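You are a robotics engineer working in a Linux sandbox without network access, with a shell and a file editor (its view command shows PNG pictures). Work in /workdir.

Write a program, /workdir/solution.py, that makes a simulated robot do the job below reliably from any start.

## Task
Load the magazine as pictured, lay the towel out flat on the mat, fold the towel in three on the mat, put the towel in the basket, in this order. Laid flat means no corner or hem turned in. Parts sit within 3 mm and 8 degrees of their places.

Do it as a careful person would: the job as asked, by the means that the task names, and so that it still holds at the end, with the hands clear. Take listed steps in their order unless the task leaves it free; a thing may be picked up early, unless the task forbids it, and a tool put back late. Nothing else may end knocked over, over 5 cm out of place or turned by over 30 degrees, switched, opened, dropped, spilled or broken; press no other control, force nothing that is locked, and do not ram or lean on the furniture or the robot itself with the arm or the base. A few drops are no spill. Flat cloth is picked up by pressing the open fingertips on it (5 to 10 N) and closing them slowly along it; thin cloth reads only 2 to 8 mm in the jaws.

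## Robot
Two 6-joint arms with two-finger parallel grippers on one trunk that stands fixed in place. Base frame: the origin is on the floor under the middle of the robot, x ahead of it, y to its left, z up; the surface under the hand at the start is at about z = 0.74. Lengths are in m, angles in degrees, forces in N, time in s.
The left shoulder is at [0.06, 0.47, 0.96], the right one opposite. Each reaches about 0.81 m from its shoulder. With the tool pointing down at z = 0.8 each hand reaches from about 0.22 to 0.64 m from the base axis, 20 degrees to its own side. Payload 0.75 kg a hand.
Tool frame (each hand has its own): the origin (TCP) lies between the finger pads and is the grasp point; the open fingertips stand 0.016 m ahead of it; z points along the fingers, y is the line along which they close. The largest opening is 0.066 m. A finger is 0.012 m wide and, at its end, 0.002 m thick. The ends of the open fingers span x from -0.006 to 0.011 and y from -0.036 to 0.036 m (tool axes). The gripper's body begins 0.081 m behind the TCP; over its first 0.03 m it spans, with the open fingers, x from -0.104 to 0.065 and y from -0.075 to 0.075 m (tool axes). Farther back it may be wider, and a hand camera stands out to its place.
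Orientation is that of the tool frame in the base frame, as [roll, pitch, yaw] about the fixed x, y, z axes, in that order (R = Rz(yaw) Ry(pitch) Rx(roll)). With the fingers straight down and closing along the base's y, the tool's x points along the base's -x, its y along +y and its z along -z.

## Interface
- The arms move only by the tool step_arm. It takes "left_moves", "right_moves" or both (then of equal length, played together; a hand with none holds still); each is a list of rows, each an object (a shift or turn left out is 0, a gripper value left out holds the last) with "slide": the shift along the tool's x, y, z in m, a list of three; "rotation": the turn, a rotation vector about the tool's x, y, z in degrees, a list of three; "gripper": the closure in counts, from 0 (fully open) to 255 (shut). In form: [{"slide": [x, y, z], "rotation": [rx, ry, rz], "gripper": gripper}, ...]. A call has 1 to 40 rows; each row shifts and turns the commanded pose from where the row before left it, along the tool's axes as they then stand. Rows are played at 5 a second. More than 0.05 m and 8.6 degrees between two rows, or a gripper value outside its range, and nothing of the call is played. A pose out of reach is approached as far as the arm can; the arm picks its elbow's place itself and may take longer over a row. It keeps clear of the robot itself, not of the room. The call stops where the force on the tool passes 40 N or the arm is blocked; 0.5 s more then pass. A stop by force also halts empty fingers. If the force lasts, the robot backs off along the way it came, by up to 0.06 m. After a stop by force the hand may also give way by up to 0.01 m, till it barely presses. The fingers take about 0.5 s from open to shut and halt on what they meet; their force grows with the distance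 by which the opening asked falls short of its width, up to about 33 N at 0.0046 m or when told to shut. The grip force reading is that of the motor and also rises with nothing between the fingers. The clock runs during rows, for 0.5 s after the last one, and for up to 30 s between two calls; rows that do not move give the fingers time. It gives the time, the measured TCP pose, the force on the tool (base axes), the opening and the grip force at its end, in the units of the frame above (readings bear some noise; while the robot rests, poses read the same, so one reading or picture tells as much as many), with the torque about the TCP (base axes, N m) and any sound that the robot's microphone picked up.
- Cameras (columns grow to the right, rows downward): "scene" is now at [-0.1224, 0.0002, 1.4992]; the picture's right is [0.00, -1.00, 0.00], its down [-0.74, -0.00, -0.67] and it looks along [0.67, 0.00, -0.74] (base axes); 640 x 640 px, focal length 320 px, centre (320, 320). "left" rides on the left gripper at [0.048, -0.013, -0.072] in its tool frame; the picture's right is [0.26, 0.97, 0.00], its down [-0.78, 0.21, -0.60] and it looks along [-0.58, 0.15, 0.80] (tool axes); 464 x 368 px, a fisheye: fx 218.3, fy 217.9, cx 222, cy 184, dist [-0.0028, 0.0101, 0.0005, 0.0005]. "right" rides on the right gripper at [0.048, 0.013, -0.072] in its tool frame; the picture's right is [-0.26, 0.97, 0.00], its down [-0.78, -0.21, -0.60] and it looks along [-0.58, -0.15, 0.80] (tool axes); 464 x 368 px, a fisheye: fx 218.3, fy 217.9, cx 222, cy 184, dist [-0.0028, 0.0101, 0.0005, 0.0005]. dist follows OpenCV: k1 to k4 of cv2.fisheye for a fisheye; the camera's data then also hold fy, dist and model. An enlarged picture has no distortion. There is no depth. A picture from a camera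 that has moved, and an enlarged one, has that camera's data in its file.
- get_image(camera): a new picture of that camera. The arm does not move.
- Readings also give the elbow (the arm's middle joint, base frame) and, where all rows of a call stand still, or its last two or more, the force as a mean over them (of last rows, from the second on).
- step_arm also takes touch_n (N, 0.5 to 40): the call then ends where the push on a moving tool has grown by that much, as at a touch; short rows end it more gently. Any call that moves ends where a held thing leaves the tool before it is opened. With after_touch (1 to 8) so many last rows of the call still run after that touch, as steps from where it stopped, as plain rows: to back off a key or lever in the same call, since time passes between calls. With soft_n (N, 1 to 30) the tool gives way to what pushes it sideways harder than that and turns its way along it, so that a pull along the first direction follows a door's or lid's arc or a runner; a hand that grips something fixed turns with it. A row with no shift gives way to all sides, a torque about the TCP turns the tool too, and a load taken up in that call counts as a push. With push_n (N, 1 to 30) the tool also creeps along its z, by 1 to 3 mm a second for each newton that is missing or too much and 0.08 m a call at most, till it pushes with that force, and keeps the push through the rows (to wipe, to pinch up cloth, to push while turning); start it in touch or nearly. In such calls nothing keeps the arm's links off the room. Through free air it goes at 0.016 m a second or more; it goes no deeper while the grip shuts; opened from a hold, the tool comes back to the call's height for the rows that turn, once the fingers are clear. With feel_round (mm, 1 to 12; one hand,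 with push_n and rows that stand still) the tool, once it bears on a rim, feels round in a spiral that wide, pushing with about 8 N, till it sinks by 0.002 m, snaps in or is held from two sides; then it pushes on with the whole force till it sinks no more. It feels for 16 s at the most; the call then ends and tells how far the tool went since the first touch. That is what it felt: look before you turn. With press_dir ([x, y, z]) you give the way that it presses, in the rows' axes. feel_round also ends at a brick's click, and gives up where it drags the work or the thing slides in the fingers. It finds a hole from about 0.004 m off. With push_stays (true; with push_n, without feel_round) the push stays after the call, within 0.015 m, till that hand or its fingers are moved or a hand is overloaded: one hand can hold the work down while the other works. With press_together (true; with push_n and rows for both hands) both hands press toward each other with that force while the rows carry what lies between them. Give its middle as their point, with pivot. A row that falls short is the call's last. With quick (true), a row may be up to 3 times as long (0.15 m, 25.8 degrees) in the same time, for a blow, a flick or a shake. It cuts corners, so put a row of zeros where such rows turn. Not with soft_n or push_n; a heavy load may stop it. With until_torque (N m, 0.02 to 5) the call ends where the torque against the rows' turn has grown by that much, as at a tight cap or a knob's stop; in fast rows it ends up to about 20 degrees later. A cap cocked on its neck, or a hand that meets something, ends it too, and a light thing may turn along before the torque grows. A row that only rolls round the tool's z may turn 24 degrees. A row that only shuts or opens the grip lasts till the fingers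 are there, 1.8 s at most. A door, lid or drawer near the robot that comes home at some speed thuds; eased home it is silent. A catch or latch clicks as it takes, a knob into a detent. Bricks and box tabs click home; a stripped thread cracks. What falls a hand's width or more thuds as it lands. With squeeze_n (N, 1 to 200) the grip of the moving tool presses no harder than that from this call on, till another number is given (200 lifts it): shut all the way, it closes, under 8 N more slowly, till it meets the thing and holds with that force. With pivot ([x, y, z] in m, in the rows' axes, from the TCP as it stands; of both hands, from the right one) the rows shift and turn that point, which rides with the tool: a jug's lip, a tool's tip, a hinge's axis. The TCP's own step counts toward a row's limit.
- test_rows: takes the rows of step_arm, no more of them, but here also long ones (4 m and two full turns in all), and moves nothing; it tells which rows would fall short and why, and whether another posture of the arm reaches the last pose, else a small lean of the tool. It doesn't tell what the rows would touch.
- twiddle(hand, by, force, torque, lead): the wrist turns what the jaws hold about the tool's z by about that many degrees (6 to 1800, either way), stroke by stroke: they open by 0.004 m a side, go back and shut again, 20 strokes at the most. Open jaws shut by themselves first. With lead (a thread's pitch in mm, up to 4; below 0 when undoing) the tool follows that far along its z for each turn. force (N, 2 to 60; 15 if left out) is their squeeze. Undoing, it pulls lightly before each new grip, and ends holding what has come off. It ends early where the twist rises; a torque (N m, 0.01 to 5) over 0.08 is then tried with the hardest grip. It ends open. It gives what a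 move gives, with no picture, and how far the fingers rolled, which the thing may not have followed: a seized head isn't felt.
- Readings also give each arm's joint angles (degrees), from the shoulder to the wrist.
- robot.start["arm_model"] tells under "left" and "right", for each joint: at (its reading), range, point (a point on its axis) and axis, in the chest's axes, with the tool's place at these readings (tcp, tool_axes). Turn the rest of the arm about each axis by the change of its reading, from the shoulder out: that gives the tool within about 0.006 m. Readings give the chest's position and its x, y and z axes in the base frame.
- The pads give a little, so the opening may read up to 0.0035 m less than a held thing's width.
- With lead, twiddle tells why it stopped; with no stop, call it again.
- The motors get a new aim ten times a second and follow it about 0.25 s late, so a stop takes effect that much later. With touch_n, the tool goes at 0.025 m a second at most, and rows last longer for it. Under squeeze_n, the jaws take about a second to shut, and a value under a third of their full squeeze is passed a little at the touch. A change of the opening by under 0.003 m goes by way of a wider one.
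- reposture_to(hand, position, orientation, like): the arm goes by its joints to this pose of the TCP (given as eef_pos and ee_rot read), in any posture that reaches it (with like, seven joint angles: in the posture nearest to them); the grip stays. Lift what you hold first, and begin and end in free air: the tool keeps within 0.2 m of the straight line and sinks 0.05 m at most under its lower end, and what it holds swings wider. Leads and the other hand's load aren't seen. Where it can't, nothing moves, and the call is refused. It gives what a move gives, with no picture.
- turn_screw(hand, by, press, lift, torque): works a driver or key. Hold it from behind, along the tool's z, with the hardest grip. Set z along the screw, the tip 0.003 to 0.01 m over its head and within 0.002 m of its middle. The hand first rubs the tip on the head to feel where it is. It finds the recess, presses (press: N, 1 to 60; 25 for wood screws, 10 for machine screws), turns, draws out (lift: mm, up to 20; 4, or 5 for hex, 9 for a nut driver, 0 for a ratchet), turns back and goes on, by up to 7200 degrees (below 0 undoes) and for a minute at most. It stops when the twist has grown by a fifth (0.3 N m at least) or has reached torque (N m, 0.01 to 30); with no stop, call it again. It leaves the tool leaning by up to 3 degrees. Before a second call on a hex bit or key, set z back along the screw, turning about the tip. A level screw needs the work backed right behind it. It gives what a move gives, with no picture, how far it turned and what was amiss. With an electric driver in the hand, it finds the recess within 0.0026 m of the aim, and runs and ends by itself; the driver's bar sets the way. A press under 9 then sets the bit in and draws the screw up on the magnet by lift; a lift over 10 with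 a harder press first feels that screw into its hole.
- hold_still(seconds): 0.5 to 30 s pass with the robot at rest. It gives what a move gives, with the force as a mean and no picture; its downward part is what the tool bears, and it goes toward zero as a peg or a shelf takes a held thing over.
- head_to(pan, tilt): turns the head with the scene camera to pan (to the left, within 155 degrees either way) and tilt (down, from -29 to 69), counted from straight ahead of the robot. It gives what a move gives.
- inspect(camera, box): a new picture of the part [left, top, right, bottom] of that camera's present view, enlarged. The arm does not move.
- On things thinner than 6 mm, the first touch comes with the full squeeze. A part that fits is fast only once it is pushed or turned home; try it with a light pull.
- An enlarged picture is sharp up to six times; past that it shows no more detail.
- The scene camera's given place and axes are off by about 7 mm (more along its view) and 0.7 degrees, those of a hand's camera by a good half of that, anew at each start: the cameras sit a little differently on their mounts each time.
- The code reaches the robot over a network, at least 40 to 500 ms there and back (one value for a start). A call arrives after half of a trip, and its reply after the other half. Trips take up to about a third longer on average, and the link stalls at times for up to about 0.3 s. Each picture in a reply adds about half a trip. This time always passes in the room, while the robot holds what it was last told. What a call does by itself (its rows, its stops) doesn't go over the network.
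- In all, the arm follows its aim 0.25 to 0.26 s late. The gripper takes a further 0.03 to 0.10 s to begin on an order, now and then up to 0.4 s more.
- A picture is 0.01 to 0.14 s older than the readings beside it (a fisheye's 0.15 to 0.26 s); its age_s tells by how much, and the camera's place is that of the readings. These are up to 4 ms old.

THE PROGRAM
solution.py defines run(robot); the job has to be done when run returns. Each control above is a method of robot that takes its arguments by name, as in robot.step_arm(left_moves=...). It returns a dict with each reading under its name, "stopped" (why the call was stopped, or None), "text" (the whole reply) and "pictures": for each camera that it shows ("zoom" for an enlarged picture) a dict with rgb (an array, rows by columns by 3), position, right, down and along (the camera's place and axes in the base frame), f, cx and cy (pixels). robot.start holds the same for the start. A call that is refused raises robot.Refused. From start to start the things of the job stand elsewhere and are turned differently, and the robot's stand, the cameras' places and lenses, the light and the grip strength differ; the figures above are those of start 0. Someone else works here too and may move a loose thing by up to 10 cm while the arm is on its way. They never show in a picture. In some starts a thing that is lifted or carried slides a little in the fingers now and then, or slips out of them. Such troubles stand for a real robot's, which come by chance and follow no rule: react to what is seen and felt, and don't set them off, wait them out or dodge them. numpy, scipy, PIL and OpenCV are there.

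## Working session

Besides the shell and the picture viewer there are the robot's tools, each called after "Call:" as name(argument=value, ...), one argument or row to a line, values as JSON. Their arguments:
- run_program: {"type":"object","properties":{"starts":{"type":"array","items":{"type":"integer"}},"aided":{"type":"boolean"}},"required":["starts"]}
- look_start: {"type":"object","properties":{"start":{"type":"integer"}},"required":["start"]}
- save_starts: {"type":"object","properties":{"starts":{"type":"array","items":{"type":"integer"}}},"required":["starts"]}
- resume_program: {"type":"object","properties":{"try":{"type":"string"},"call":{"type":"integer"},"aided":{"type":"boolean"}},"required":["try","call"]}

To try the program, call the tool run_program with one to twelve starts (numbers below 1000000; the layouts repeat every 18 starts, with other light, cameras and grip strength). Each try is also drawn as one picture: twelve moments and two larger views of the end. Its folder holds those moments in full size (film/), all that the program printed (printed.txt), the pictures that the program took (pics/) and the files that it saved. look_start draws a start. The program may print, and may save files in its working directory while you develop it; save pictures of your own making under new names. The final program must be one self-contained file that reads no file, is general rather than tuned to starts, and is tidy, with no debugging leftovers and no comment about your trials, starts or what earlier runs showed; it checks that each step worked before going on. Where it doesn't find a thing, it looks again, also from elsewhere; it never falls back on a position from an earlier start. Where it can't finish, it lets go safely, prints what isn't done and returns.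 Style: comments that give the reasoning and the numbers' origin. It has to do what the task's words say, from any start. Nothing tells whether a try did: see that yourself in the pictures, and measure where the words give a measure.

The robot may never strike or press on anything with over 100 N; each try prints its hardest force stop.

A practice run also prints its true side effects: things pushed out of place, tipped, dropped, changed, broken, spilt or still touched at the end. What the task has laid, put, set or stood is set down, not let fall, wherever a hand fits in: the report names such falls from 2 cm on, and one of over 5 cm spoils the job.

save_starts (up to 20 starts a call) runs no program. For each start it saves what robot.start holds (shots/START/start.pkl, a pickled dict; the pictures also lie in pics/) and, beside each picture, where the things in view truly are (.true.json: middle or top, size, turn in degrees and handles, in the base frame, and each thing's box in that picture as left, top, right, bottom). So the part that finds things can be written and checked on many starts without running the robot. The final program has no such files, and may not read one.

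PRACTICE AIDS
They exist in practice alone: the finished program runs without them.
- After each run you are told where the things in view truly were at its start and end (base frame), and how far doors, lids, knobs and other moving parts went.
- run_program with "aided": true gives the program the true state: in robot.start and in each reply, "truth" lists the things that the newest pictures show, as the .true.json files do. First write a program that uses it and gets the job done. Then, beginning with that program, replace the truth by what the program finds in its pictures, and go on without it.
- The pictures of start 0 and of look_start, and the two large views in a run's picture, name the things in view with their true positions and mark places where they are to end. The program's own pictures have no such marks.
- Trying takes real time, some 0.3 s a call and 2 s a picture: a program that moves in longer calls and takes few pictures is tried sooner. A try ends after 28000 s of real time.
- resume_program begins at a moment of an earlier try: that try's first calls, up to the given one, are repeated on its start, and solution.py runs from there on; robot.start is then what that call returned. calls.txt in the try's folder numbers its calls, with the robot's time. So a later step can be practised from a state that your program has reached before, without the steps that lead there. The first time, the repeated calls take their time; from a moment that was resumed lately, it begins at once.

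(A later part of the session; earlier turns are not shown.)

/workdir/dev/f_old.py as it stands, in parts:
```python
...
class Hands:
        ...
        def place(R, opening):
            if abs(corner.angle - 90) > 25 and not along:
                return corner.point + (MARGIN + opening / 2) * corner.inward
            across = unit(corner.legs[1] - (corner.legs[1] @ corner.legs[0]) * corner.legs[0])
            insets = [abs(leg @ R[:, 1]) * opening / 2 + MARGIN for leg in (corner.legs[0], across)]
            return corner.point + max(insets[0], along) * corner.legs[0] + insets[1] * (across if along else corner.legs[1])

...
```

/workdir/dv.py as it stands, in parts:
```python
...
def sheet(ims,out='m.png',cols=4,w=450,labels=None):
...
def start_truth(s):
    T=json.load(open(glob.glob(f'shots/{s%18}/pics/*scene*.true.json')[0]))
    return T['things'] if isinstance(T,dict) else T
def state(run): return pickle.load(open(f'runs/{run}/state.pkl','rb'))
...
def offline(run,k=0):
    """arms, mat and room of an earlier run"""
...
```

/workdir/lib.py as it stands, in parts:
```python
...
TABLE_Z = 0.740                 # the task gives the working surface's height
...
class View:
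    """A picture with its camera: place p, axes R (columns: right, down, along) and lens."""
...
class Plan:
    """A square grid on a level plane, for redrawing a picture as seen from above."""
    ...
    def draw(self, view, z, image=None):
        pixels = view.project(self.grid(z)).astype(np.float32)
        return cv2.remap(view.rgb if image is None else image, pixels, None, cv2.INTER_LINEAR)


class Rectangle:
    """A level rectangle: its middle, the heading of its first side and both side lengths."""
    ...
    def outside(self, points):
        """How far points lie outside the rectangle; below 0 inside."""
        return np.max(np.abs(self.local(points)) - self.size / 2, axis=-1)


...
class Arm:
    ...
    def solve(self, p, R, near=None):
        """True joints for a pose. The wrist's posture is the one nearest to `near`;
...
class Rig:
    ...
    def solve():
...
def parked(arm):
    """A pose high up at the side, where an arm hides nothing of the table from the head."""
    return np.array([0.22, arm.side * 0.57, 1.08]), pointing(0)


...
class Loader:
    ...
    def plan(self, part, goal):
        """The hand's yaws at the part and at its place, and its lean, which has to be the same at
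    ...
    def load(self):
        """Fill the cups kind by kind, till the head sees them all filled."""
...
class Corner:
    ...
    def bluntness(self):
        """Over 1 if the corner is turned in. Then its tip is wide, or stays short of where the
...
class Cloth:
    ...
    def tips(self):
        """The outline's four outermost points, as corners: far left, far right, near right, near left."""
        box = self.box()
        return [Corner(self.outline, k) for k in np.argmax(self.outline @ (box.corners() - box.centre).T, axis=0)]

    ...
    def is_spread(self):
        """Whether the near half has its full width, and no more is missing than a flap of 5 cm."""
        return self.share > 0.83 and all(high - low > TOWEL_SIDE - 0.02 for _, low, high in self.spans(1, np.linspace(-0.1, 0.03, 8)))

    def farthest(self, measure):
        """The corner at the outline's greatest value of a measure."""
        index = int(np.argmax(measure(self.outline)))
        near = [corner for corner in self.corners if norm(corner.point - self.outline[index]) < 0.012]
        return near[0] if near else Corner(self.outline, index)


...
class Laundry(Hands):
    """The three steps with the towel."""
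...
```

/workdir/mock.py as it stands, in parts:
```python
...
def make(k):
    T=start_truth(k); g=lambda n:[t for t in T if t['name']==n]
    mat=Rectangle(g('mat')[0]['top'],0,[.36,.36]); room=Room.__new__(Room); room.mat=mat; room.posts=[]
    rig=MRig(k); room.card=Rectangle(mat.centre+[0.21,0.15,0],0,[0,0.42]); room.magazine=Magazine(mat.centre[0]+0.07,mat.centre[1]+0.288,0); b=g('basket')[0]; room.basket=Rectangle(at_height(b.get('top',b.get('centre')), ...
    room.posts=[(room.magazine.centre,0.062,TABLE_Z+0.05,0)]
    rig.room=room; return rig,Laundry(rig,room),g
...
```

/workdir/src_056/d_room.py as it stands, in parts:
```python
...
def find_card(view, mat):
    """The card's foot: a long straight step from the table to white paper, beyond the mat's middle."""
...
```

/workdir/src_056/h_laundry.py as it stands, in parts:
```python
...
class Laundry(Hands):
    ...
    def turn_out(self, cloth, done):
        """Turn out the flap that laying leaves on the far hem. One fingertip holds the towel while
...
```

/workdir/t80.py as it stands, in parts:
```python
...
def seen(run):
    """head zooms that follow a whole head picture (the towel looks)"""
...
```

```bash
cd /workdir && cat mock.py | head -70; ls runs/056_start105 runs/056_start105/pics | head -20; sed -n '360,372p' runs/056_start105/calls.txt | cut -c1-260; cat t81.py
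```

```text
import sys,traceback,time
from dv import *
import lib; lib.log=lib.tt=lambda *a:None
class MRig(Rig):
    def __init__(s,k):
        st=pickle.load(open('shots/%d/start.pkl'%k,'rb'))
        class R0: start=st
        Rig.__init__(s,R0); s.head=View(st['pictures']['scene']); s.scene=s.head; s.poly=None; s.t=0; s.minclear=9; s.notes=[]
        for a in s.arms: a.goal=a.solve(*parked(a)); a.joints=a.goal.copy()
    def play(s,steps,persist=False):
        for st in steps:
            for a,(j,o) in st.items():
                p,R=a.pose_of(j)
                if abs(j[4])<np.radians(5) and np.abs(j-a.goal)[3]>0.08: s.notes.append('sing '+a.name[0]+' '+'/'.join([f.name for f in traceback.extract_stack()][-6:-3]))
                a.goal=j; a.joints=j.copy()
                if o is not None: a.opening=max(o,0.002)
                low=0.006*abs(R[2,0])+(a.opening/2)*abs(R[2,1])
                if p[2]-low<MAT_Z+0.0035:
                    try: a.joints=a.solve(at_height(p,MAT_Z+0.0035+low),R,j)
                    except OutOfReach: pass
                c=s.room.clearance(*a.pose(),a.opening)
                if c<-0.002: s.notes.append('hit %s %s %.0f'%(a.name[0],'/'.join([f.name for f in traceback.extract_stack()][-6:-3]),c*1e3//5*5))
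            d=apart(arm_shape(s.left,s.left.goal)[::2],arm_shape(s.right,s.right.goal)[::2])
            if d<0.008: s.notes.append('hands '+[f.name for f in traceback.extract_stack()][-4])
        s.t+=len(steps)*0.2+0.8
    def render(s,v):
        v.rgb=np.full((640,640,3),120,np.uint8); P=np.array(s.poly); P=np.vstack([np.linspace(a,b,20) for a,b in zip(P,np.roll(P,-1,0))])
        cv2.fillPoly(v.rgb,[(v.project(P)*16).astype(np.int32)],(200,60,50),cv2.LINE_AA,4); return v
    def look(s,arm=None): import copy; s.scene=s.render(copy.copy(s.head)); return s.scene
    def above(s,c,half):
        return s.render(View(dict(rgb=np.zeros((2,2,3)),position=at_height(c,MAT_Z+1),right=[0,-1,0],down=[-1,0,0],along=[0,0,-1],f=300/half,cx=320,cy=320)))
    def look_over(s,c,half): return s.above(c,half)
    def look_at(s,p): return None
    def close_up(s,arm,p,r): return s.above(p,r)
def make(k):
    T=start_truth(k); g=lambda n:[t for t in T if t['name']==n]
    mat=Rectangle(g('mat')[0]['top'],0,[.36,.36]); room=Room.__new__(Room); room.mat=mat; room.posts=[]
    rig=MRig(k); room.card=Rectangle(mat.centre+[0.21,0.15,0],0,[0,0.42]); room.magazine=Magazine(mat.centre[0]+0.07,mat.centre[1]+0.288,0); b=g('basket')[0]; room.basket=Rectangle(at_height(b.get('top',b.get('centre')),TABLE_Z),b['turn'] if 'turn' in b else b['yaw'],BASKET_SIZE)
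    room.posts=[(room.magazine.centre,0.062,TABLE_Z+0.05,0)]
    rig.room=room; return rig,Laundry(rig,room),g
def rect(c,yaw,size): return Rectangle(at_height(c,CLOTH_Z),yaw,size).corners()
def step(rig,H,name,f):
    t=rig.t; c=time.time()
    try: f()
    except Trouble as e:
        rig.notes.append('%s: %s %s'%(name,e,[f.name for f in traceback.extract_tb(e.__traceback__)][2:5])); H.give_up_hold()
    return '%s %.0f/%.0f'%(name,rig.t-t,time.time()-c)
if __name__=='__main__':
  for k in map(int,sys.argv[1].split(',')):
    rig,H,g=make(k); out=[]; tw=np.array(np.mean(g('towel')[0]['own_corners'],0)); rng=np.random.default_rng(k)
    rig.poly=rect(tw,rng.uniform(0,90),[.17,.17]); t0,l0=H.trail,H.lay; n=[0]
    def trail(i):
        t0(i); A=at_height(H.right.aim()[0],CLOTH_Z); d=direction(90+rng.uniform(0,20)); e=np.cross(UP,d); rig.poly=[A-0.02*d,A+0.26*d+0.09*e,A+0.35*d,A+0.26*d-0.09*e]
    def lay_away(*a):
        l0(*a); A,Q=[at_height(x.aim()[0],CLOTH_Z) for x in (H.right,H.left)]; n[0]+=1
        if n[0]==1: rig.poly=[A,Q,(A+Q)/2-[0.225,0,0]]
        else: rig.poly=rect((A+Q)/2-[0.112,0,0],rng.uniform(-5,5),[.272,.296])
    H.trail,H.lay=trail,lay_away
    out.append(step(rig,H,'open',lambda:H.open_out(H.see())))
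    out.append(step(rig,H,'place',lambda:H.lay_again(H.near_tips(H.see()))) if n[0]==2 else '')
    out.append(step(rig,H,'wipe',lambda:H.turn_out(H.see(),[])))
    for done in ([0,-.06,.06,-.12,.09],[0,-.06,.06,.12,-.09]):
        rig.poly=rect(H.place.point([-0.012,0]),1,[.272,.296]); out.append(step(rig,H,'t',lambda:H.turn_out(H.see(),list(done)) or rig.notes.append('no turn %s'%done[3])))
    rig.poly=rect(H.place.centre,1,[.296,.275]); out.append(step(rig,H,'smooth',lambda:H.smooth(H.see(),[]) or rig.notes.append('no smooth')))
    rig.poly=rect(H.place.centre,1,[.275,.296]); out.append(step(rig,H,'smooth',lambda:H.smooth(H.see(),[]) or rig.notes.append('no smooth')))
    rig.poly=rect(H.place.centre,1,[.296,.296]); out.append(step(rig,H,'fold',lambda:H.fold(H.see())))
    rig.poly=rect(H.place.point([-0.095,0]),1,[.115,.296]); cl=H.see(); p0=H.pinch
    def pinch(*a):
        r=p0(*a); rig.poly=rect(H.place.point([-0.095,0.1]),1,[.115,.1]); return r
    H.pinch=pinch; out.append(step(rig,H,'stow',lambda:H.stow(cl)))
runs/056_start105:
calls.txt
film
film.png
pics
printed.txt
solution.py

runs/056_start105/pics:
000_left.json
000_left.png
000_right.json
000_right.png
000_scene.json
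000_scene.png
006_scene.json
006_scene.png
007_zoom.json
007_zoom.png
008_scene.json
360 511.2 s step_arm
361 512.4 s step_arm
362 517.4 s step_arm
363 518.2 s step_arm
364 523.6 s step_arm
365 523.7 s get_image
366 523.8 s inspect
367 536.0 s step_arm
368 537.4 s step_arm
369 537.4 s inspect
370 538.9 s step_arm
371 539.8 s step_arm
372 540.8 s step_arm
from t80 import *
I=[];L=[]
for v in seen(sys.argv[1]):
    P=Plan(np.array([float(sys.argv[2]),float(sys.argv[3]),CLOTH_Z]),0.26,0.001); im=np.transpose(P.draw(v,CLOTH_Z),(1,0,2))[::-1,::-1]
    I.append(np.clip(im*1.2,0,255).astype(np.uint8)); L.append('#%d %.2f'%(v.n,v.cl.share))
sheet(I,out=sys.argv[4],cols=9,w=213,labels=L)
```

```bash
cd /workdir && cat t80.py | head -30; grep -n "def offline" -A16 dv.py; ls shots | tr '\n' ' '; head -c 700 runs/056_start105/calls.txt; grep -n "def is_spread" -A12 src/*.py | cut -d- -f3-; ls runs | grep -E "start(15|33|51|69)$"
```

```text
from dv import *
import os,sys
def seen(run):
    """head zooms that follow a whole head picture (the towel looks)"""
    out=[]
    for j in sorted(glob.glob(f'runs/{run}/pics/*_zoom.json'),key=lambda f:int(os.path.basename(f).split('_')[0])):
        d=json.load(open(j)); n=int(os.path.basename(j).split('_')[0])
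        if d['position'][2]<1.3 or not os.path.exists(f'runs/{run}/pics/{n-1:03d}_scene.json'): continue
        d['rgb']=cv2.imread(j[:-4]+'png')[...,::-1].copy(); v=View(d); v.n=n
        c=v.on_plane(np.array([[v.rgb.shape[1]/2,v.rgb.shape[0]/2]]),CLOTH_Z)[0]
        if (redness(v.rgb)>RED).mean()<0.05: continue
        try: v.cl=Cloth(v,c,0.3)
        except Trouble: continue
        out.append(v)
    return out
if __name__=='__main__':
    I=[];L=[]
    for s in sys.argv[2:]:
        run=f'{sys.argv[1]}_start{s}'; V=seen(run)
        k=max(i for i,v in enumerate(V) if v.cl.share>0.8); f=V[k].cl
        print(s,len(V),'flat share %.3f'%f.share,'blunt',np.round([t.bluntness() for t in f.tips()],1),'folded',[np.round(v.cl.box().size,3).tolist() for v in V[k+1:]])
        for v in (V[k],V[min(k+1,len(V)-1)],V[-1]): I.append(v.rgb); L.append(f'{s} #{v.n}')
    sheet(I,cols=6,w=320,labels=L)
35:def offline(run,k=0):
36-    """arms, mat and room of an earlier run"""
37-    st=state(run); mat=Rectangle(st['mat'][0],st['mat'][1],[.36,.36]); s0=pickle.load(open('shots/%d/start.pkl'%(int(run.split('start')[1])%18),'rb'))
38-    arms=[Arm(n,s0) for n in ('left','right')]
39-    for a in arms: a.offsets,a.shift,a.mount=st['arms'][a.name]
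40-    Z=views(run,'find_magazine'); n0=Z[0].n
41-    class FR:
42-        def look_over(s,c,h): return Z.pop(0)
43-    r=FR(); r.scene=[v for v in views(run,'look','scene') if v.n<n0][-1]
44-    return arms,mat,Room(r,mat)
0 1 10 11 12 13 14 15 16 17 2 3 4 5 6 7 8 9 1 0.8 s reposture_to
2 1.6 s reposture_to
3 5.6 s step_arm
4 6.7 s head_to
5 6.8 s get_image
6 7.0 s inspect
7 7.1 s get_image
8 12.6 s step_arm
9 12.6 s get_image
10 14.4 s step_arm
11 16.9 s step_arm
12 16.9 s inspect
13 18.6 s step_arm
14 18.6 s inspect
15 21.2 s step_arm
16 21.4 s get_image
17 25.7 s step_arm
18 25.8 s get_image
19 27.4 s step_arm
20 27.5 s get_image
21 31.7 s step_arm
22 31.8 s get_image
23 34.6 s step_arm
24 34.7 s get_image
25 37.6 s step_arm
26 37.6 s get_image
27 43.4 s step_arm
28 48.2 s step_arm
29 48.3 s get_image
30 50.1 s step_arm
31 51.7 s step_arm
32 51.8 s inspect
33 53.4 s step_arm
34 53.5 s inspect
35 56.1 s step_arm
36 56.2 s get_image
37 60.4 s step_arm
src/f_towel.py:137:    def is_spread(self):
        """Whether the near half has its full width, and no more is missing than a flap of 5 cm."""
        return self.share > 0.83 and all(high - low > TOWEL_SIDE - 0.02 for _, low, high in self.spans(1, np.linspace(-0.1, 0.03, 8)))

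    def farthest(self, measure):
        """The corner at the outline's greatest value of a measure."""
        index = int(np.argmax(measure(self.outline)))
        near = [corner for corner in self.corners if norm(corner.point - self.outline[index]) < 0.012]
        return near[0] if near else Corner(self.outline, index)
015_start15
047_start33
055_start69
```

```bash
cd /workdir && cat > t82.py <<'EOF'
from mock import *
from t80 import seen
import sys,time
V=seen('056_start105')
rig,H,g=make(15)
for src in (None,'047_start33','055_start69'):
    rig,H,g=make(15)
    if src:
        arms,mat,room=offline(src)
        for a,b in zip(rig.arms,arms): a.offsets,a.shift,a.mount=b.offsets,b.shift,b.mount
        for a in rig.arms: a.goal=a.solve(*parked(a)); a.joints=a.goal.copy()
        H=Laundry(rig,rig.room)
    print(src,'mat',H.mat.centre.round(3),'place',H.place.centre.round(3),'far',[round(x,3) for x in H.farthest.values()])
    for v in V:
        cl=v.cl
        if cl.share<0.85: continue
        box=cl.box()
        if src is None: print(v.n,'share %.3f'%cl.share,'spread',cl.is_spread(),'out %.3f'%H.mat.outside(cl.outline).max(),box.centre.round(3)[:2],box.size.round(3),np.round([t.bluntness() for t in cl.tips()],1),'farx %.3f'%cl.outline[:,0].max())
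EOF
timeout 120 python3 t82.py
```

```text
None mat [ 0.52  -0.025  0.744] place [ 0.507 -0.012  0.744] far [np.float64(0.712), np.float64(0.712)]
371 share 0.880 spread True out -0.015 [ 0.498 -0.014] [0.274 0.295] [0.2 0.1 0.2 0.4] farx 0.630
409 share 0.853 spread True out -0.021 [ 0.498 -0.021] [0.261 0.297] [0.3 0.1 0.2 0.2] farx 0.630
447 share 0.869 spread True out -0.023 [ 0.503 -0.021] [0.268 0.299] [0.  0.3 0.1 0.2] farx 0.631
485 share 0.860 spread True out -0.018 [ 0.503 -0.018] [0.263 0.299] [0.5 0.3 0.1 0.2] farx 0.635
523 share 0.875 spread True out -0.016 [ 0.5   -0.017] [0.271 0.297] [0.  0.1 0.3 0.2] farx 0.630
560 share 0.857 spread True out -0.015 [ 0.5   -0.018] [0.26  0.303] [0.3 0.3 0.2 0.2] farx 0.631
916 share 0.858 spread True out -0.023 [ 0.502 -0.023] [0.271 0.298] [0.6 0.4 0.1 1.2] farx 0.630
1171 share 0.870 spread True out -0.010 [ 0.498 -0.026] [0.29  0.296] [1.9 0.  0.9 0.1] farx 0.638
047_start33 mat [ 0.52  -0.025  0.744] place [ 0.492 -0.003  0.744] far [np.float64(0.692), np.float64(0.708)]
055_start69 mat [ 0.52  -0.025  0.744] place [ 0.498 -0.003  0.744] far [np.float64(0.7), np.float64(0.712)]
```

```bash
cd /workdir && sed -n 14,28p src/h_laundry.py; cat > t83.py <<'EOF'
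from mock import *
from t80 import seen
import sys,time,collections
from multiprocessing import Pool
V=[v for v in seen('056_start105') if v.cl.share>0.85]
cals=[]
for d in sorted(glob.glob('runs/05[0-5]_start*/state.pkl')): cals.append((d.split('/')[1],pickle.load(open(d,'rb'))['arms']))
def one(i):
    name,cal=cals[i]
    rig,H,g=make(15)
    for a in rig.arms: a.offsets,a.shift,a.mount=cal[a.name]
    for a in rig.arms: a.goal=a.solve(*parked(a)); a.joints=a.goal.copy()
    H=Laundry(rig,rig.room); cl=V[0].cl; log=[]
    f0=H.fingertips
    def ft(w,f):
        try: return f0(w,f)
        except OutOfReach as e: log.append(str(e)[4:9]+'/'+[x.name for x in traceback.extract_tb(e.__traceback__)][2]); raise
    H.fingertips=ft; t=time.time()
    r=H.turn_out(cl,[])
    return name,r,np.round(list(H.farthest.values()),3).tolist(),H.place.centre[:2].round(3).tolist(),dict(collections.Counter(log)),round(time.time()-t)
with Pool(os.cpu_count()) as p:
    for r in p.imap(one,range(len(cals))): print(*r,flush=True)
EOF
nproc; OMP_NUM_THREADS=1 timeout 150 python3 t83.py
```

```text
class Laundry(Hands):
    """The three steps with the towel."""

    def __init__(self, rig, room):
        super().__init__(rig, room)
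        self.ahead, self.across = self.mat.axes
        # The towel is to lie as central on the mat as allows the farther arm to reach the outer
        # 6 cm of its far hem. The mat has 3 cm to spare on each side.
        arm = max(self.arms, key=lambda arm: self.excess(arm, self.mat.centre))
        shift = np.clip(self.excess(arm, self.mat.point([TOWEL_SIDE / 2, arm.side * 0.09])) / 1.4, 0, 0.028)
        self.place = Rectangle(self.mat.point([-shift, arm.side * min(shift, 0.022)]), self.mat.yaw, [TOWEL_SIDE] * 2)
        self.tried = []             # where heaps have shown corners that were taken in vain

    # --- with one corner in the hand ---

2Traceback (most recent call last):
  File "/workdir/t83.py", line 21, in <module>
    with Pool(os.cpu_count()) as p:
              ^^
NameError: name 'os' is not defined. Did you forget to import 'os'?
```

```bash
cd /workdir && sed -i 's/import sys,time,collections/import os,sys,time,collections/' t83.py && OMP_NUM_THREADS=1 timeout 100 python3 t83.py
```

```text
050_start19 True [0.704, 0.706] [0.501, -0.006] {'right/stance': 1} 1
050_start20 True [0.722, 0.73] [0.514, -0.019] {'right/stance': 1} 1
050_start22 True [0.704, 0.7] [0.501, -0.006] {'right/stance': 1} 1
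050_start26 True [0.704, 0.728] [0.501, -0.006] {'right/stance': 1} 1
050_start27 True [0.72, 0.712] [0.512, -0.017] {'right/stance': 1} 1
050_start30 True [0.724, 0.694] [0.515, -0.02] {} 0
051_start14 True [0.71, 0.696] [0.505, -0.01] {} 0
051_start16 True [0.702, 0.708] [0.5, -0.005] {'right/stance': 1} 1
051_start18 True [0.696, 0.678] [0.495, -0.003] {'right/stance': 1} 0
051_start38 True [0.712, 0.708] [0.507, -0.012] {} 0
051_start40 True [0.714, 0.71] [0.508, -0.013] {'right/stance': 1} 1
051_start48 True [0.712, 0.708] [0.507, -0.012] {'right/stance': 1} 1
052_start39 True [0.712, 0.71] [0.507, -0.012] {'right/stance': 1} 1
052_start41 True [0.698, 0.712] [0.497, -0.003] {} 0
052_start42 True [0.702, 0.73] [0.5, -0.005] {} 0
052_start43 True [0.704, 0.712] [0.501, -0.006] {'right/stance': 1} 1
052_start44 True [0.694, 0.728] [0.494, -0.003] {} 0
052_start45 True [0.72, 0.698] [0.512, -0.017] {'right/stance': 1} 1
052_start46 True [0.704, 0.71] [0.501, -0.006] {'right/stance': 1} 1
052_start47 True [0.714, 0.714] [0.508, -0.013] {'right/stance': 1} 1
052_start50 True [0.688, 0.71] [0.492, -0.003] {} 0
052_start52 True [0.704, 0.712] [0.501, -0.006] {'right/stance': 1} 0
052_start56 True [0.704, 0.706] [0.501, -0.006] {'right/stance': 1} 1
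053_start45 True [0.72, 0.698] [0.512, -0.017] {'right/stance': 1} 1
054_start45 True [0.72, 0.698] [0.512, -0.017] {'right/stance': 1} 1
055_start37 True [0.71, 0.718] [0.505, -0.01] {'right/stance': 1} 1
055_start54 True [0.712, 0.692] [0.507, -0.012] {} 0
055_start57 True [0.704, 0.7] [0.501, -0.006] {'right/stance': 1} 0
055_start58 True [0.71, 0.692] [0.505, -0.01] {} 0
055_start59 True [0.708, 0.696] [0.504, -0.009] {} 0
055_start61 True [0.702, 0.706] [0.5, -0.005] {'right/stance': 1} 1
055_start63 True [0.712, 0.704] [0.507, -0.012] {'right/stance': 1} 1
055_start66 True [0.724, 0.72] [0.515, -0.02] {'right/stance': 1} 1
055_start68 True [0.702, 0.71] [0.5, -0.005] {'right/stance': 1} 1
055_start69 True [0.7, 0.712] [0.498, -0.003] {} 0
055_start70 True [0.692, 0.706] [0.492, -0.003] {} 0
055_start71 True [0.728, 0.7] [0.518, -0.023] {'right/stance': 1} 1
```

```bash
cd /workdir && cat src/z_main.py; grep -n "^class Room" -A125 src/*.py | cut -d- -f3- | cut -c1-150
```

```text
# ----------------------------------------------------------------------------
# The whole job
# ----------------------------------------------------------------------------

STEPS = {"loaded": "load the magazine", "flat": "lay the towel flat",
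         "folded": "fold the towel in three", "stowed": "put the towel in the basket"}


def attempt(step, *arguments):
    """Do a step; if it gives up, say why. Returns whether it came to its end."""
    try:
        step(*arguments)
    except Exception as reason:     # whatever it is, the hands still have to let go
        print("Giving up, as %s." % reason)
        return False
    return True


def run(robot):
    rig, done = Rig(robot), []
    try:
        room = Room(rig, calibrate(rig))
    except (Trouble, robot.Refused) as reason:
        print("Giving up, as %s." % reason)
    else:
        loader, laundry = Loader(rig, room), Laundry(rig, room)
        loaded = attempt(loader.run)
        # The towel does not depend on the magazine, so it is done in any case.
        if not attempt(laundry.run, done):
            attempt(laundry.give_up_hold)
        done += ["loaded"] * loaded
        attempt(withdraw, rig, room, *rig.arms)
    missing = [text for step, text in STEPS.items() if step not in done]
    print("Not done: %s." % "; ".join(missing) if missing else "All four steps are done.")
src/d_room.py:243:class Room:
    """What stands on the table."""

    def __init__(self, rig, mat):
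        self.mat = mat
        self.card = find_card(rig.scene, mat)
        self.magazine = find_magazine(rig)
        self.basket = find_basket(rig.scene)
        self.posts = []             # loose round things as (middle, radius, height of the top, its edge's rounding)

    def gap(self, points, skip=None):
        """The least distance of any of the points from a thing, below 0 inside one.
        A loose thing that stands at `skip` is left out."""
        z, centre = points[:, 2], self.magazine.centre
        behind, along = self.card.local(points).T
        gaps = [np.max([(z - TABLE_Z) * np.sin(CARD_LEAN) - behind * np.cos(CARD_LEAN),
                        np.abs(along) - CARD_WIDTH / 2, z - TABLE_Z - CARD_HEIGHT], axis=0),
                np.maximum(Rectangle(centre, self.magazine.yaw, [PLATE_SIDE] * 2).outside(points), z - PLATE_Z),
                np.maximum(points[:, 0] - TRUNK_X, z - TRUNK_Z)]
        if self.basket is not None:
            gaps.append(np.maximum(np.abs(self.basket.outside(points) + 0.003) - 0.003, z - BASKET_RIM_Z))
        posts = [post for post in self.posts if skip is None or norm((post[0] - skip)[:2]) > 0.01]
        posts += [(centre, 0.062, CUP_FLOOR_Z, 0), (centre, 0.011, POST_Z, 0), (centre, 0.005, PIN_Z, 0.002)]
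        for middle, radius, top, rounding in posts:
            beyond = np.array([norm((points - middle)[:, :2]) - radius, z - top]) + rounding
            gaps.append(norm(np.maximum(beyond, 0), 0) + np.minimum(beyond.max(0), 0) - rounding)
        return np.min(gaps)

    def clearance(self, p, R, opening, skip=None):
        """How far a hand at this pose stays from everything. The body, whose place is
        known less well than the fingers', counts as 4 mm larger."""
        body = p + HAND_BODY @ R.T
        return min(self.gap(p + finger_points(opening) @ R.T, skip),
                   self.gap(body) - 0.004, body[:, 2].min() - MAT_Z - 0.004)

    def passable(self, arm, joints, poses, opening, skip=None, margin=0.002):
        """Whether an arm can go from these joints along straight lines through the poses."""
        try:
            for p, R in poses:
                p0, R0 = arm.pose_of(joints)
                spin = turn_vector(R0.T @ R)
                count = int(max(norm(p - p0) / 0.03, norm(spin) / 0.25)) + 1
                for share in np.arange(1, count + 1) / count:
                    pose = p0 + share * (p - p0), R0 @ turn(share * spin)
                    joints, before = arm.solve(*pose, joints), joints
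                    if np.abs(joints - before).max() > 1 or self.clearance(*pose, opening, skip) < margin:
                        return False
        except OutOfReach:
            return False
        return True


def travel(rig, room, arm, p, R, opening, lowest=TABLE_Z + 0.085):
    """Take an empty hand up, across and down to a pose, as low as the things in its way allow."""
    def go(pose, exact=True, **options):
        reason = rig.move({arm: [pose]}, persist=True, **options)
        # Near a straight wrist the arm may fall a little short, which is no harm on the way.
        if reason and (exact or "short by" not in reason):
            raise Trouble("a move was cut short (%s)" % reason)

    (p0, R0), other = arm.aim(), arm_shape(rig.other(arm), rig.other(arm).goal)
    if norm(p - p0) < 0.03 and norm(turn_vector(R0.T @ R)) < 0.1:
        return go((p, R), speed=0.1, opening=opening)
    for z in lowest + np.array([0, 0.05, 0.11, 0.18]):
        # Away from the table the fingers stand as the arm reaches best.
        up, over = at_height(p0, max(z, p0[2])), at_height(p, max(z, p[2]))
        ends = [(up, arm.leaned_out(up, R0)), (over, arm.leaned_out(over, R))]
        if any(end[1] is None for end in ends):
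            continue
        # The joints turn evenly between the two, into the posture that leads down to the pose.
        try:
            start, end = arm.solve(*ends[0], arm.goal), rig.leg(arm, arm.solve(p, R), ends[1], 8, False)[-1]
        except OutOfReach:
            continue
        if all(room.clearance(*arm.pose_of(joints), MAX_OPENING) > 0.005 and apart(arm_shape(arm, joints), other) > 0.012
               for joints in np.linspace(start, end, 20)[1:]):
            if up[2] > p0[2] + 0.001:
                go((*ends[0], arm.goal), False, speed=0.15, swing=np.abs(start - arm.goal).max() > 1)
            go((*ends[1], end), False, speed=0.25, swing=True, opening=opening)
            if np.abs(arm.goal - end).max() > np.radians(1):
                rig.anchor(arm, end)
            return go((p, R), speed=0.12, rest=1) if over[2] > p[2] + 0.001 else None
    raise Trouble("the %s hand has no free way" % arm.name)


def withdraw(rig, room, *arms):
    """Take empty hands out of the head's view. The farther one goes first, as the other swings out past it."""
    for arm in sorted(arms, key=lambda arm: -arm.aim()[0][0]):
        if norm(arm.aim()[0] - parked(arm)[0]) > 0.01:
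            travel(rig, room, arm, *parked(arm), MAX_OPENING)
```

View /workdir/runs/056_start105/film.png

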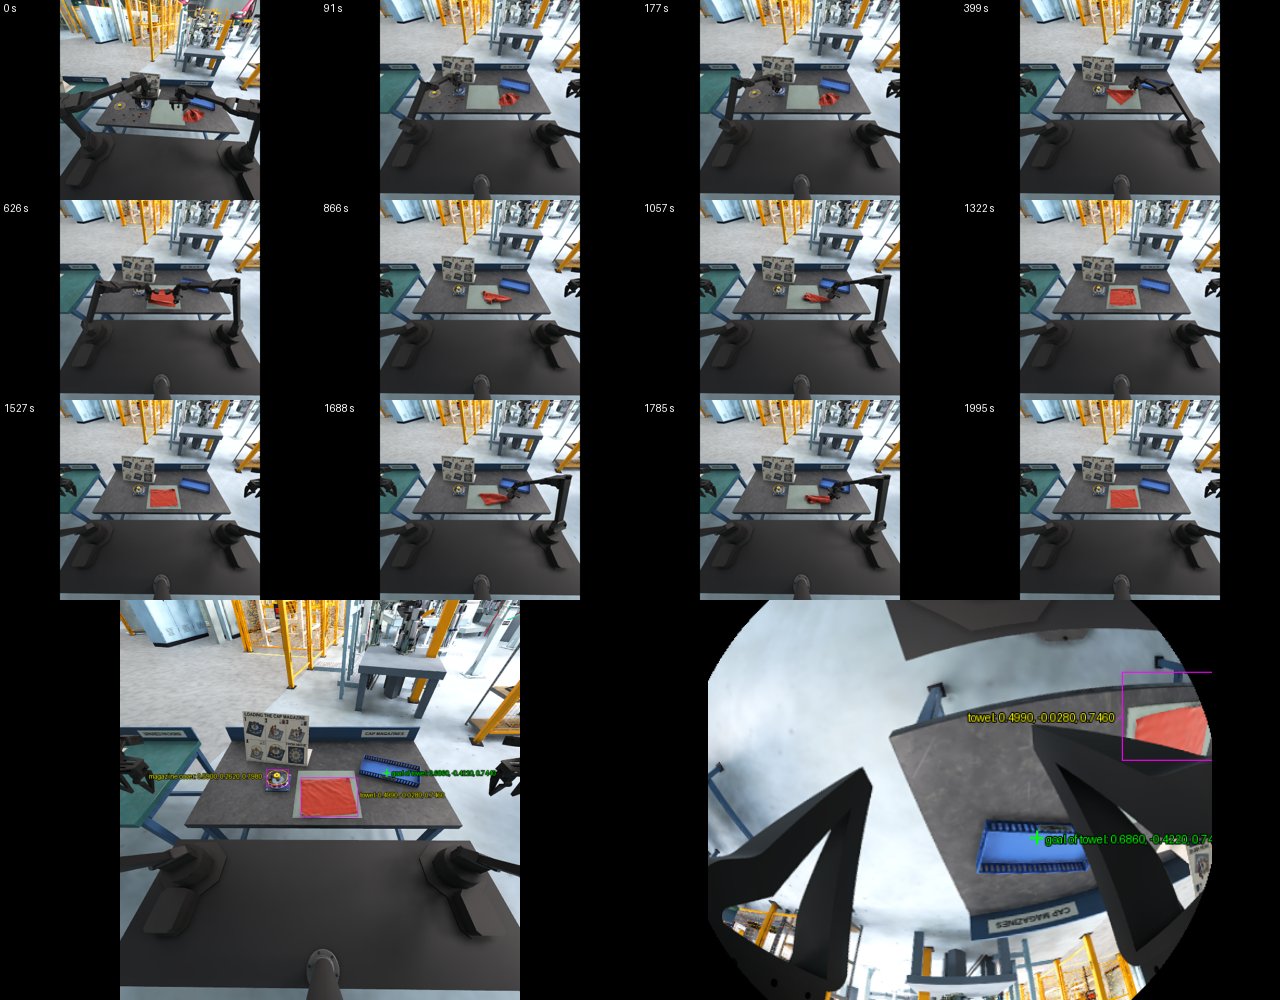

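```bash
cd /workdir && grep -n "^def find_card" -A42 src/d_room.py | cut -d- -f2- ; grep -n "^def find_basket" -A30 src/d_room.py | cut -d- -f2-; cat > t84.py <<'EOF'
from mock import *
import os,sys
def pic(run,name):
    j=f'runs/{run}/pics/{name}.json'; d=json.load(open(j)); d['rgb']=cv2.imread(j[:-4]+'png')[...,::-1].copy(); return View(d)
for s in range(103,115):
    run='056_start%d'%s
    names=sorted(os.path.basename(f)[:-5] for f in glob.glob(f'runs/{run}/pics/0[0-4]*_scene.json'))
    rig,H,g=make(s%18)
    out=[]
    for n in names[1:5]:
        v=pic(run,n)
        try: c=find_card(v,H.mat); out.append((n[:3],(c.centre-H.mat.centre)[:2].round(3).tolist(),round(c.yaw)))
        except Exception as e: out.append((n,repr(e)[:30]))
    print(s,out)
EOF
timeout 100 python3 t84.py
```

```text
200:def find_card(view, mat):
    """The card's foot: a long straight step from the table to white paper, beyond the mat's middle."""
    plan = Plan([mat.centre[0] + 0.25, mat.centre[1] + 0.15], 0.45, 0.003)
    light = np.log(blur(plan.draw(view, TABLE_Z).min(2), 0.7) + 10)
    light[plan.grid(0)[..., 0] < mat.centre[0] + 0.08] = np.median(light)
    _, centre, yaw = best_placing(light, plan, lambda u, v: np.sign(u) * (np.abs(u) < 0.009) * (np.abs(v) < CARD_WIDTH / 2),
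                                  np.arange(-30, 30.1, 1.5))
    return Rectangle(centre, yaw, [0, CARD_WIDTH])


def find_basket(view):
    """The blue tray on the right arm's side, as the rectangle of its rim, or None."""
    plan = Plan([0.6, -0.42], 0.42, 0.004)
    blue = blueness(view.rgb)
    # The red towel must count as no less blue than the table, or it would pass for the tray's surround.
    blue = np.maximum(blue, np.percentile(plan.draw(view, TABLE_Z, blue), 25))
    length, width = BASKET_SIZE

    def tray(u, v):
        outside = np.maximum(np.abs(u) - length / 2, np.abs(v) - width / 2)
        return 1.0 * (outside < 0) - 1.5 * (outside > 0.015) * (outside < 0.05)

    value, centre, yaw = best_placing(plan.draw(view, BASKET_RIM_Z - 0.02, blue), plan, tray, range(-180, 0, 4))
    if value < 0.04:
        return None
    rough = Rectangle(centre, yaw, BASKET_SIZE)
    everywhere = np.dstack(np.meshgrid(*map(np.arange, view.rgb.shape[1::-1])))
    near = rough.outside(view.on_plane(everywhere, BASKET_RIM_Z - 0.02)) < 0.035
    inside, around = np.median(blue[near]), np.percentile(blue[near], 10)
    mask = cv2.morphologyEx((near & (blue > (inside + around) / 2)).astype(np.uint8), cv2.MORPH_CLOSE, disc(3))
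    seen = outlines(mask)[0]
    # The box and the blue patch must reach equally far in every direction of the picture.
    ways = np.array([direction(a)[:2] for a in range(0, 360, 5)]).T

    def misses(x):
        corners = Rectangle([x[0], x[1], TABLE_Z], x[2], BASKET_SIZE).corners()
        box = view.project(np.vstack([corners, corners + (BASKET_RIM_Z - TABLE_Z) * UP]))
        return robust(((box @ ways).max(0) - (seen @ ways).max(0)) / 2)

    x = least_squares(misses, [*centre[:2], yaw], x_scale=[0.01, 0.01, 2]).x
    return Rectangle([x[0], x[1], TABLE_Z], x[2], BASKET_SIZE)


210:def find_basket(view):
    """The blue tray on the right arm's side, as the rectangle of its rim, or None."""
    plan = Plan([0.6, -0.42], 0.42, 0.004)
    blue = blueness(view.rgb)
    # The red towel must count as no less blue than the table, or it would pass for the tray's surround.
    blue = np.maximum(blue, np.percentile(plan.draw(view, TABLE_Z, blue), 25))
    length, width = BASKET_SIZE

    def tray(u, v):
        outside = np.maximum(np.abs(u) - length / 2, np.abs(v) - width / 2)
        return 1.0 * (outside < 0) - 1.5 * (outside > 0.015) * (outside < 0.05)

    value, centre, yaw = best_placing(plan.draw(view, BASKET_RIM_Z - 0.02, blue), plan, tray, range(-180, 0, 4))
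    if value < 0.04:
        return None
    rough = Rectangle(centre, yaw, BASKET_SIZE)
    everywhere = np.dstack(np.meshgrid(*map(np.arange, view.rgb.shape[1::-1])))
    near = rough.outside(view.on_plane(everywhere, BASKET_RIM_Z - 0.02)) < 0.035
    inside, around = np.median(blue[near]), np.percentile(blue[near], 10)
    mask = cv2.morphologyEx((near & (blue > (inside + around) / 2)).astype(np.uint8), cv2.MORPH_CLOSE, disc(3))
    seen = outlines(mask)[0]
    # The box and the blue patch must reach equally far in every direction of the picture.
    ways = np.array([direction(a)[:2] for a in range(0, 360, 5)]).T

    def misses(x):
        corners = Rectangle([x[0], x[1], TABLE_Z], x[2], BASKET_SIZE).corners()
        box = view.project(np.vstack([corners, corners + (BASKET_RIM_Z - TABLE_Z) * UP]))
        return robust(((box @ ways).max(0) - (seen @ ways).max(0)) / 2)

    x = least_squares(misses, [*centre[:2], yaw], x_scale=[0.01, 0.01, 2]).x
    return Rectangle([x[0], x[1], TABLE_Z], x[2], BASKET_SIZE)
103 [('006', [0.679, -0.3], 0), ('008', [0.679, -0.3], 0)]
104 [('006', [0.691, -0.285], 0), ('008', [0.691, -0.258], 0)]
105 [('006', [0.079, 0.018], 0), ('008', [0.079, 0.018], 0)]
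106 [('006', [0.676, -0.3], 0), ('008', [0.676, -0.3], 0)]
107 [('006', [0.259, 0.27], 0), ('008', [0.259, 0.273], 0)]
108 [('006', [0.262, 0.177], -16), ('008', [0.262, 0.177], -16)]
109 [('006', [0.673, -0.252], 0), ('008', [0.673, -0.252], 0)]
110 [('006', [0.646, 0.585], 0), ('008', [0.646, 0.585], 0)]
111 [('006', [0.676, -0.279], 0), ('008', [0.679, -0.3], 0)]
112 [('006', [0.229, 0.135], 4), ('008', [0.229, 0.135], 4)]
113 [('006', [0.259, 0.27], 21), ('008', [0.259, 0.27], 21)]
114 [('006', [0.232, 0.153], 18), ('008', [0.232, 0.153], 18)]
```

```bash
cd /workdir && ls runs/056_start105/pics | grep scene.png | head -5 | tr '\n' ' '; grep -n "^def best_placing" -A22 src/*.py | cut -d- -f3-; grep -n "^class Plan" -A40 src/*.py | cut -d- -f3-; grep -n "CARD_" src/*.py | head; grep -n "\.card" src/*.py; grep -n "^def calibrate" -A32 src/*.py | cut -d- -f3-
cat > t85.py <<'EOF'
from mock import *
import os,sys
def pic(run,name):
    j=f'runs/{run}/pics/{name}.json'; d=json.load(open(j)); d['rgb']=cv2.imread(j[:-4]+'png')[...,::-1].copy(); return View(d)
I=[];L=[]
for s in range(103,115):
    run='056_start%d'%s; T=start_truth(s%18); mat=Rectangle([t for t in T if t['name']=='mat'][0]['top'],0,[.36,.36])
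    v=pic(run,'008_scene'); plan = Plan([mat.centre[0] + 0.25, mat.centre[1] + 0.15], 0.45, 0.003)
    im=np.clip(plan.draw(v,TABLE_Z),0,255).astype(np.uint8); I.append(np.ascontiguousarray(np.transpose(im,(1,0,2))[::-1,::-1])); L.append(str(s))
sheet(I,cols=4,w=400,labels=L)
EOF
python3 t85.py
```

```text
000_scene.png 006_scene.png 008_scene.png 1019_scene.png 1036_scene.png src/d_room.py:188:def best_placing(image, plan, pattern, yaws):
    """Where, and at which turn, a pattern of weights over (along, across) fits a plan best."""
    reach = int(0.24 / plan.cell)
    offsets = np.dstack(np.meshgrid(*[np.arange(-reach, reach + 1) * plan.cell] * 2))
    best = (-np.inf,)
    for yaw in yaws:
        weights = pattern(offsets @ direction(yaw)[:2], offsets @ direction(yaw + 90)[:2]).astype(np.float32)
        _, value, _, cell = cv2.minMaxLoc(cv2.filter2D(image, -1, weights / np.abs(weights).sum()))
        best = max(best, (value, yaw, cell))
    return best[0], plan.points(best[2], TABLE_Z), best[1]


def find_card(view, mat):
    """The card's foot: a long straight step from the table to white paper, beyond the mat's middle."""
    plan = Plan([mat.centre[0] + 0.25, mat.centre[1] + 0.15], 0.45, 0.003)
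    light = np.log(blur(plan.draw(view, TABLE_Z).min(2), 0.7) + 10)
    light[plan.grid(0)[..., 0] < mat.centre[0] + 0.08] = np.median(light)
    _, centre, yaw = best_placing(light, plan, lambda u, v: np.sign(u) * (np.abs(u) < 0.009) * (np.abs(v) < CARD_WIDTH / 2),
                                  np.arange(-30, 30.1, 1.5))
    return Rectangle(centre, yaw, [0, CARD_WIDTH])


def find_basket(view):
src/a_geometry.py:174:class Plan:
    """A square grid on a level plane, for redrawing a picture as seen from above."""

    def __init__(self, centre, half, cell):
        self.cell = cell
        self.size = int(round(2 * half / cell)) + 1
        self.origin = np.array([centre[0] - half, centre[1] - half])

    def points(self, cells, z):
        cells = np.asarray(cells, float)
        return np.concatenate([self.origin + cells * self.cell, np.full_like(cells[..., :1], z)], -1)

    def cells(self, points):
        return (np.asarray(points, float)[..., :2] - self.origin) / self.cell

    def grid(self, z):
        return self.points(np.dstack(np.meshgrid(np.arange(self.size), np.arange(self.size))), z)

    def draw(self, view, z, image=None):
        pixels = view.project(self.grid(z)).astype(np.float32)
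        return cv2.remap(view.rgb if image is None else image, pixels, None, cv2.INTER_LINEAR)


class Rectangle:
    """A level rectangle: its middle, the heading of its first side and both side lengths."""

    def __init__(self, centre, yaw, size):
        self.centre, self.yaw, self.size = np.array(centre, float), yaw, np.array(size, float)
        self.axes = np.array([direction(yaw), direction(yaw + 90)])

    def point(self, local):
        return self.centre + np.asarray(local, float) @ self.axes

    def local(self, points):
        return (np.asarray(points, float) - self.centre) @ self.axes.T

    def corners(self):
        return self.point(np.array([[1, 1], [1, -1], [-1, -1], [-1, 1]]) * self.size / 2)

    def outside(self, points):
        """How far points lie outside the rectangle; below 0 inside."""
src/d_room.py:15:CARD_WIDTH, CARD_HEIGHT, CARD_LEAN = 0.42, 0.27, np.radians(25)
src/d_room.py:205:    _, centre, yaw = best_placing(light, plan, lambda u, v: np.sign(u) * (np.abs(u) < 0.009) * (np.abs(v) < CARD_WIDTH / 2),
src/d_room.py:207:    return Rectangle(centre, yaw, [0, CARD_WIDTH])
src/d_room.py:258:        gaps = [np.max([(z - TABLE_Z) * np.sin(CARD_LEAN) - behind * np.cos(CARD_LEAN),
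src/d_room.py:259:                        np.abs(along) - CARD_WIDTH / 2, z - TABLE_Z - CARD_HEIGHT], axis=0),
src/e_magazine.py:56:              np.vstack([foot, foot + CARD_HEIGHT * (UP + np.tan(CARD_LEAN) * card.axes[0])])]
src/d_room.py:248:        self.card = find_card(rig.scene, mat)
src/d_room.py:257:        behind, along = self.card.local(points).T
src/e_magazine.py:50:    magazine, card = room.magazine, room.card
src/c_calibration.py:104:def calibrate_head(rig):
    """Find the mat and correct the head's camera so that it shows a level square of the
    right size. From here on the mat defines the coordinates."""
    for pan, tilt in ((0, 52), (-8, 46), (8, 58)):
        rig.take(rig.robot.head_to(pan=pan, tilt=tilt))
        mat = find_mat(rig.look())
        if mat is None:
            continue
        view = rig.look_over(mat.centre, 0.22)
        fit = fit_camera_to_mat(view, mat)
        if fit is not None:
            rig.head_fix = fit[0] - view.p, fit[1] @ view.R.T
            rig.look()
            return mat
    raise Trouble("the mat was not found")


def finger_end_bearings(view, arm):
    """Rays to the short near edge of each finger's end, seen dark against the mat, with the
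    edges' places in the tool's axes. The end is 12 mm wide and 2 mm thick (robot's data)."""
    green = blur(view.rgb[..., 1], 0.7)
    threshold = (np.percentile(green, 80) + np.percentile(green, 10)) / 2
    fine = cv2.resize(green, None, fx=4, fy=4, interpolation=cv2.INTER_CUBIC)
    pixels = (np.vstack(outlines(fine < threshold)) + 0.5) / 4 - 0.5
    tcp, R = arm.tcp
    eye, rays = R.T @ (view.raw[0] - tcp), view.bearings(pixels) @ (R.T @ view.raw[1]).T
    points = eye + rays * ((FINGER_END[2] - eye[2]) / rays[:, 2])[:, None]
    found = []
    for sign in (-1, 1):
        edge = FINGER_END + [0.0058, sign * (arm.opening / 2 + 0.001), 0]
        near = np.flatnonzero((np.abs(points[:, 1] - edge[1]) < 0.011) & (np.abs(points[:, 0] - edge[0]) < 0.016))
        if len(near) == 0:
            return []

src/c_calibration.py:145:def calibrate_arm(rig, arm, mat):
    """Fit the joints' offsets and the camera's mount to views of the mat and of the fingers."""
    s = arm.side
    sightings, fingers = [], []

    def sight():
        view = rig.look(arm)
        fit = fit_camera_to_mat(view, mat)
        if fit is not None:
            sightings.append((view.raw, fit[2], fit[3]))

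    def misses(x):
        errors = x[:6], x[6:9], x[9:]
        parts = [off_the_sides(rays, *arm.place_camera(*raw, errors), mat)[np.arange(len(rays)), sides] * 218
                 for raw, rays, sides in sightings]
        return parts, [(unit(turn(x[12:]).T @ (edge - x[9:12])) - ray) * 218 for ray, edge in fingers]

    def solve():
        # The priors are the sizes of the errors that the robot's data give.
        spread = np.r_[np.radians([2, 1.5, 1.5, 4, 4, 4]), 0.008, 0.008, 0.002, [0.005] * 3, [0.008] * 3]
        x = np.r_[arm.offsets, arm.shift, arm.mount]
        for tolerance in (5, 0.5):
            def residuals(x):
                edges, ends = misses(x)
                return np.concatenate([0.5 * robust(e / tolerance) for e in edges] + [e / 0.1 for e in ends] + [x / spread])
            x = least_squares(residuals, x, method="lm").x
        arm.goal = arm.goal + x[:6] - arm.offsets
        arm.offsets, arm.shift, arm.mount = x[:6], x[6:9], x[9:]
        return np.median(np.abs(np.concatenate(misses(x)[0])))

    # Stations over the robot's half of the mat, clear of the card behind it. They spread over
    # reach, height and the turn of the wrist: x and y from the mat's middle, z, yaw, lean, roll.
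    stations = [(-0.14, 0.08, 0.87, -10, 0, 0), (-0.08, 0.06, 0.80, -30, 0, 0), (-0.10, 0.05, 0.97, 20, 5, 12),

src/c_calibration.py:209:def calibrate(rig):
    for arm in rig.arms:
        rig.anchor(arm)
    park(rig, *rig.arms)
    mat = calibrate_head(rig)
    for arm in rig.arms:
        calibrate_arm(rig, arm, mat)
        park(rig, arm)
    return mat
```

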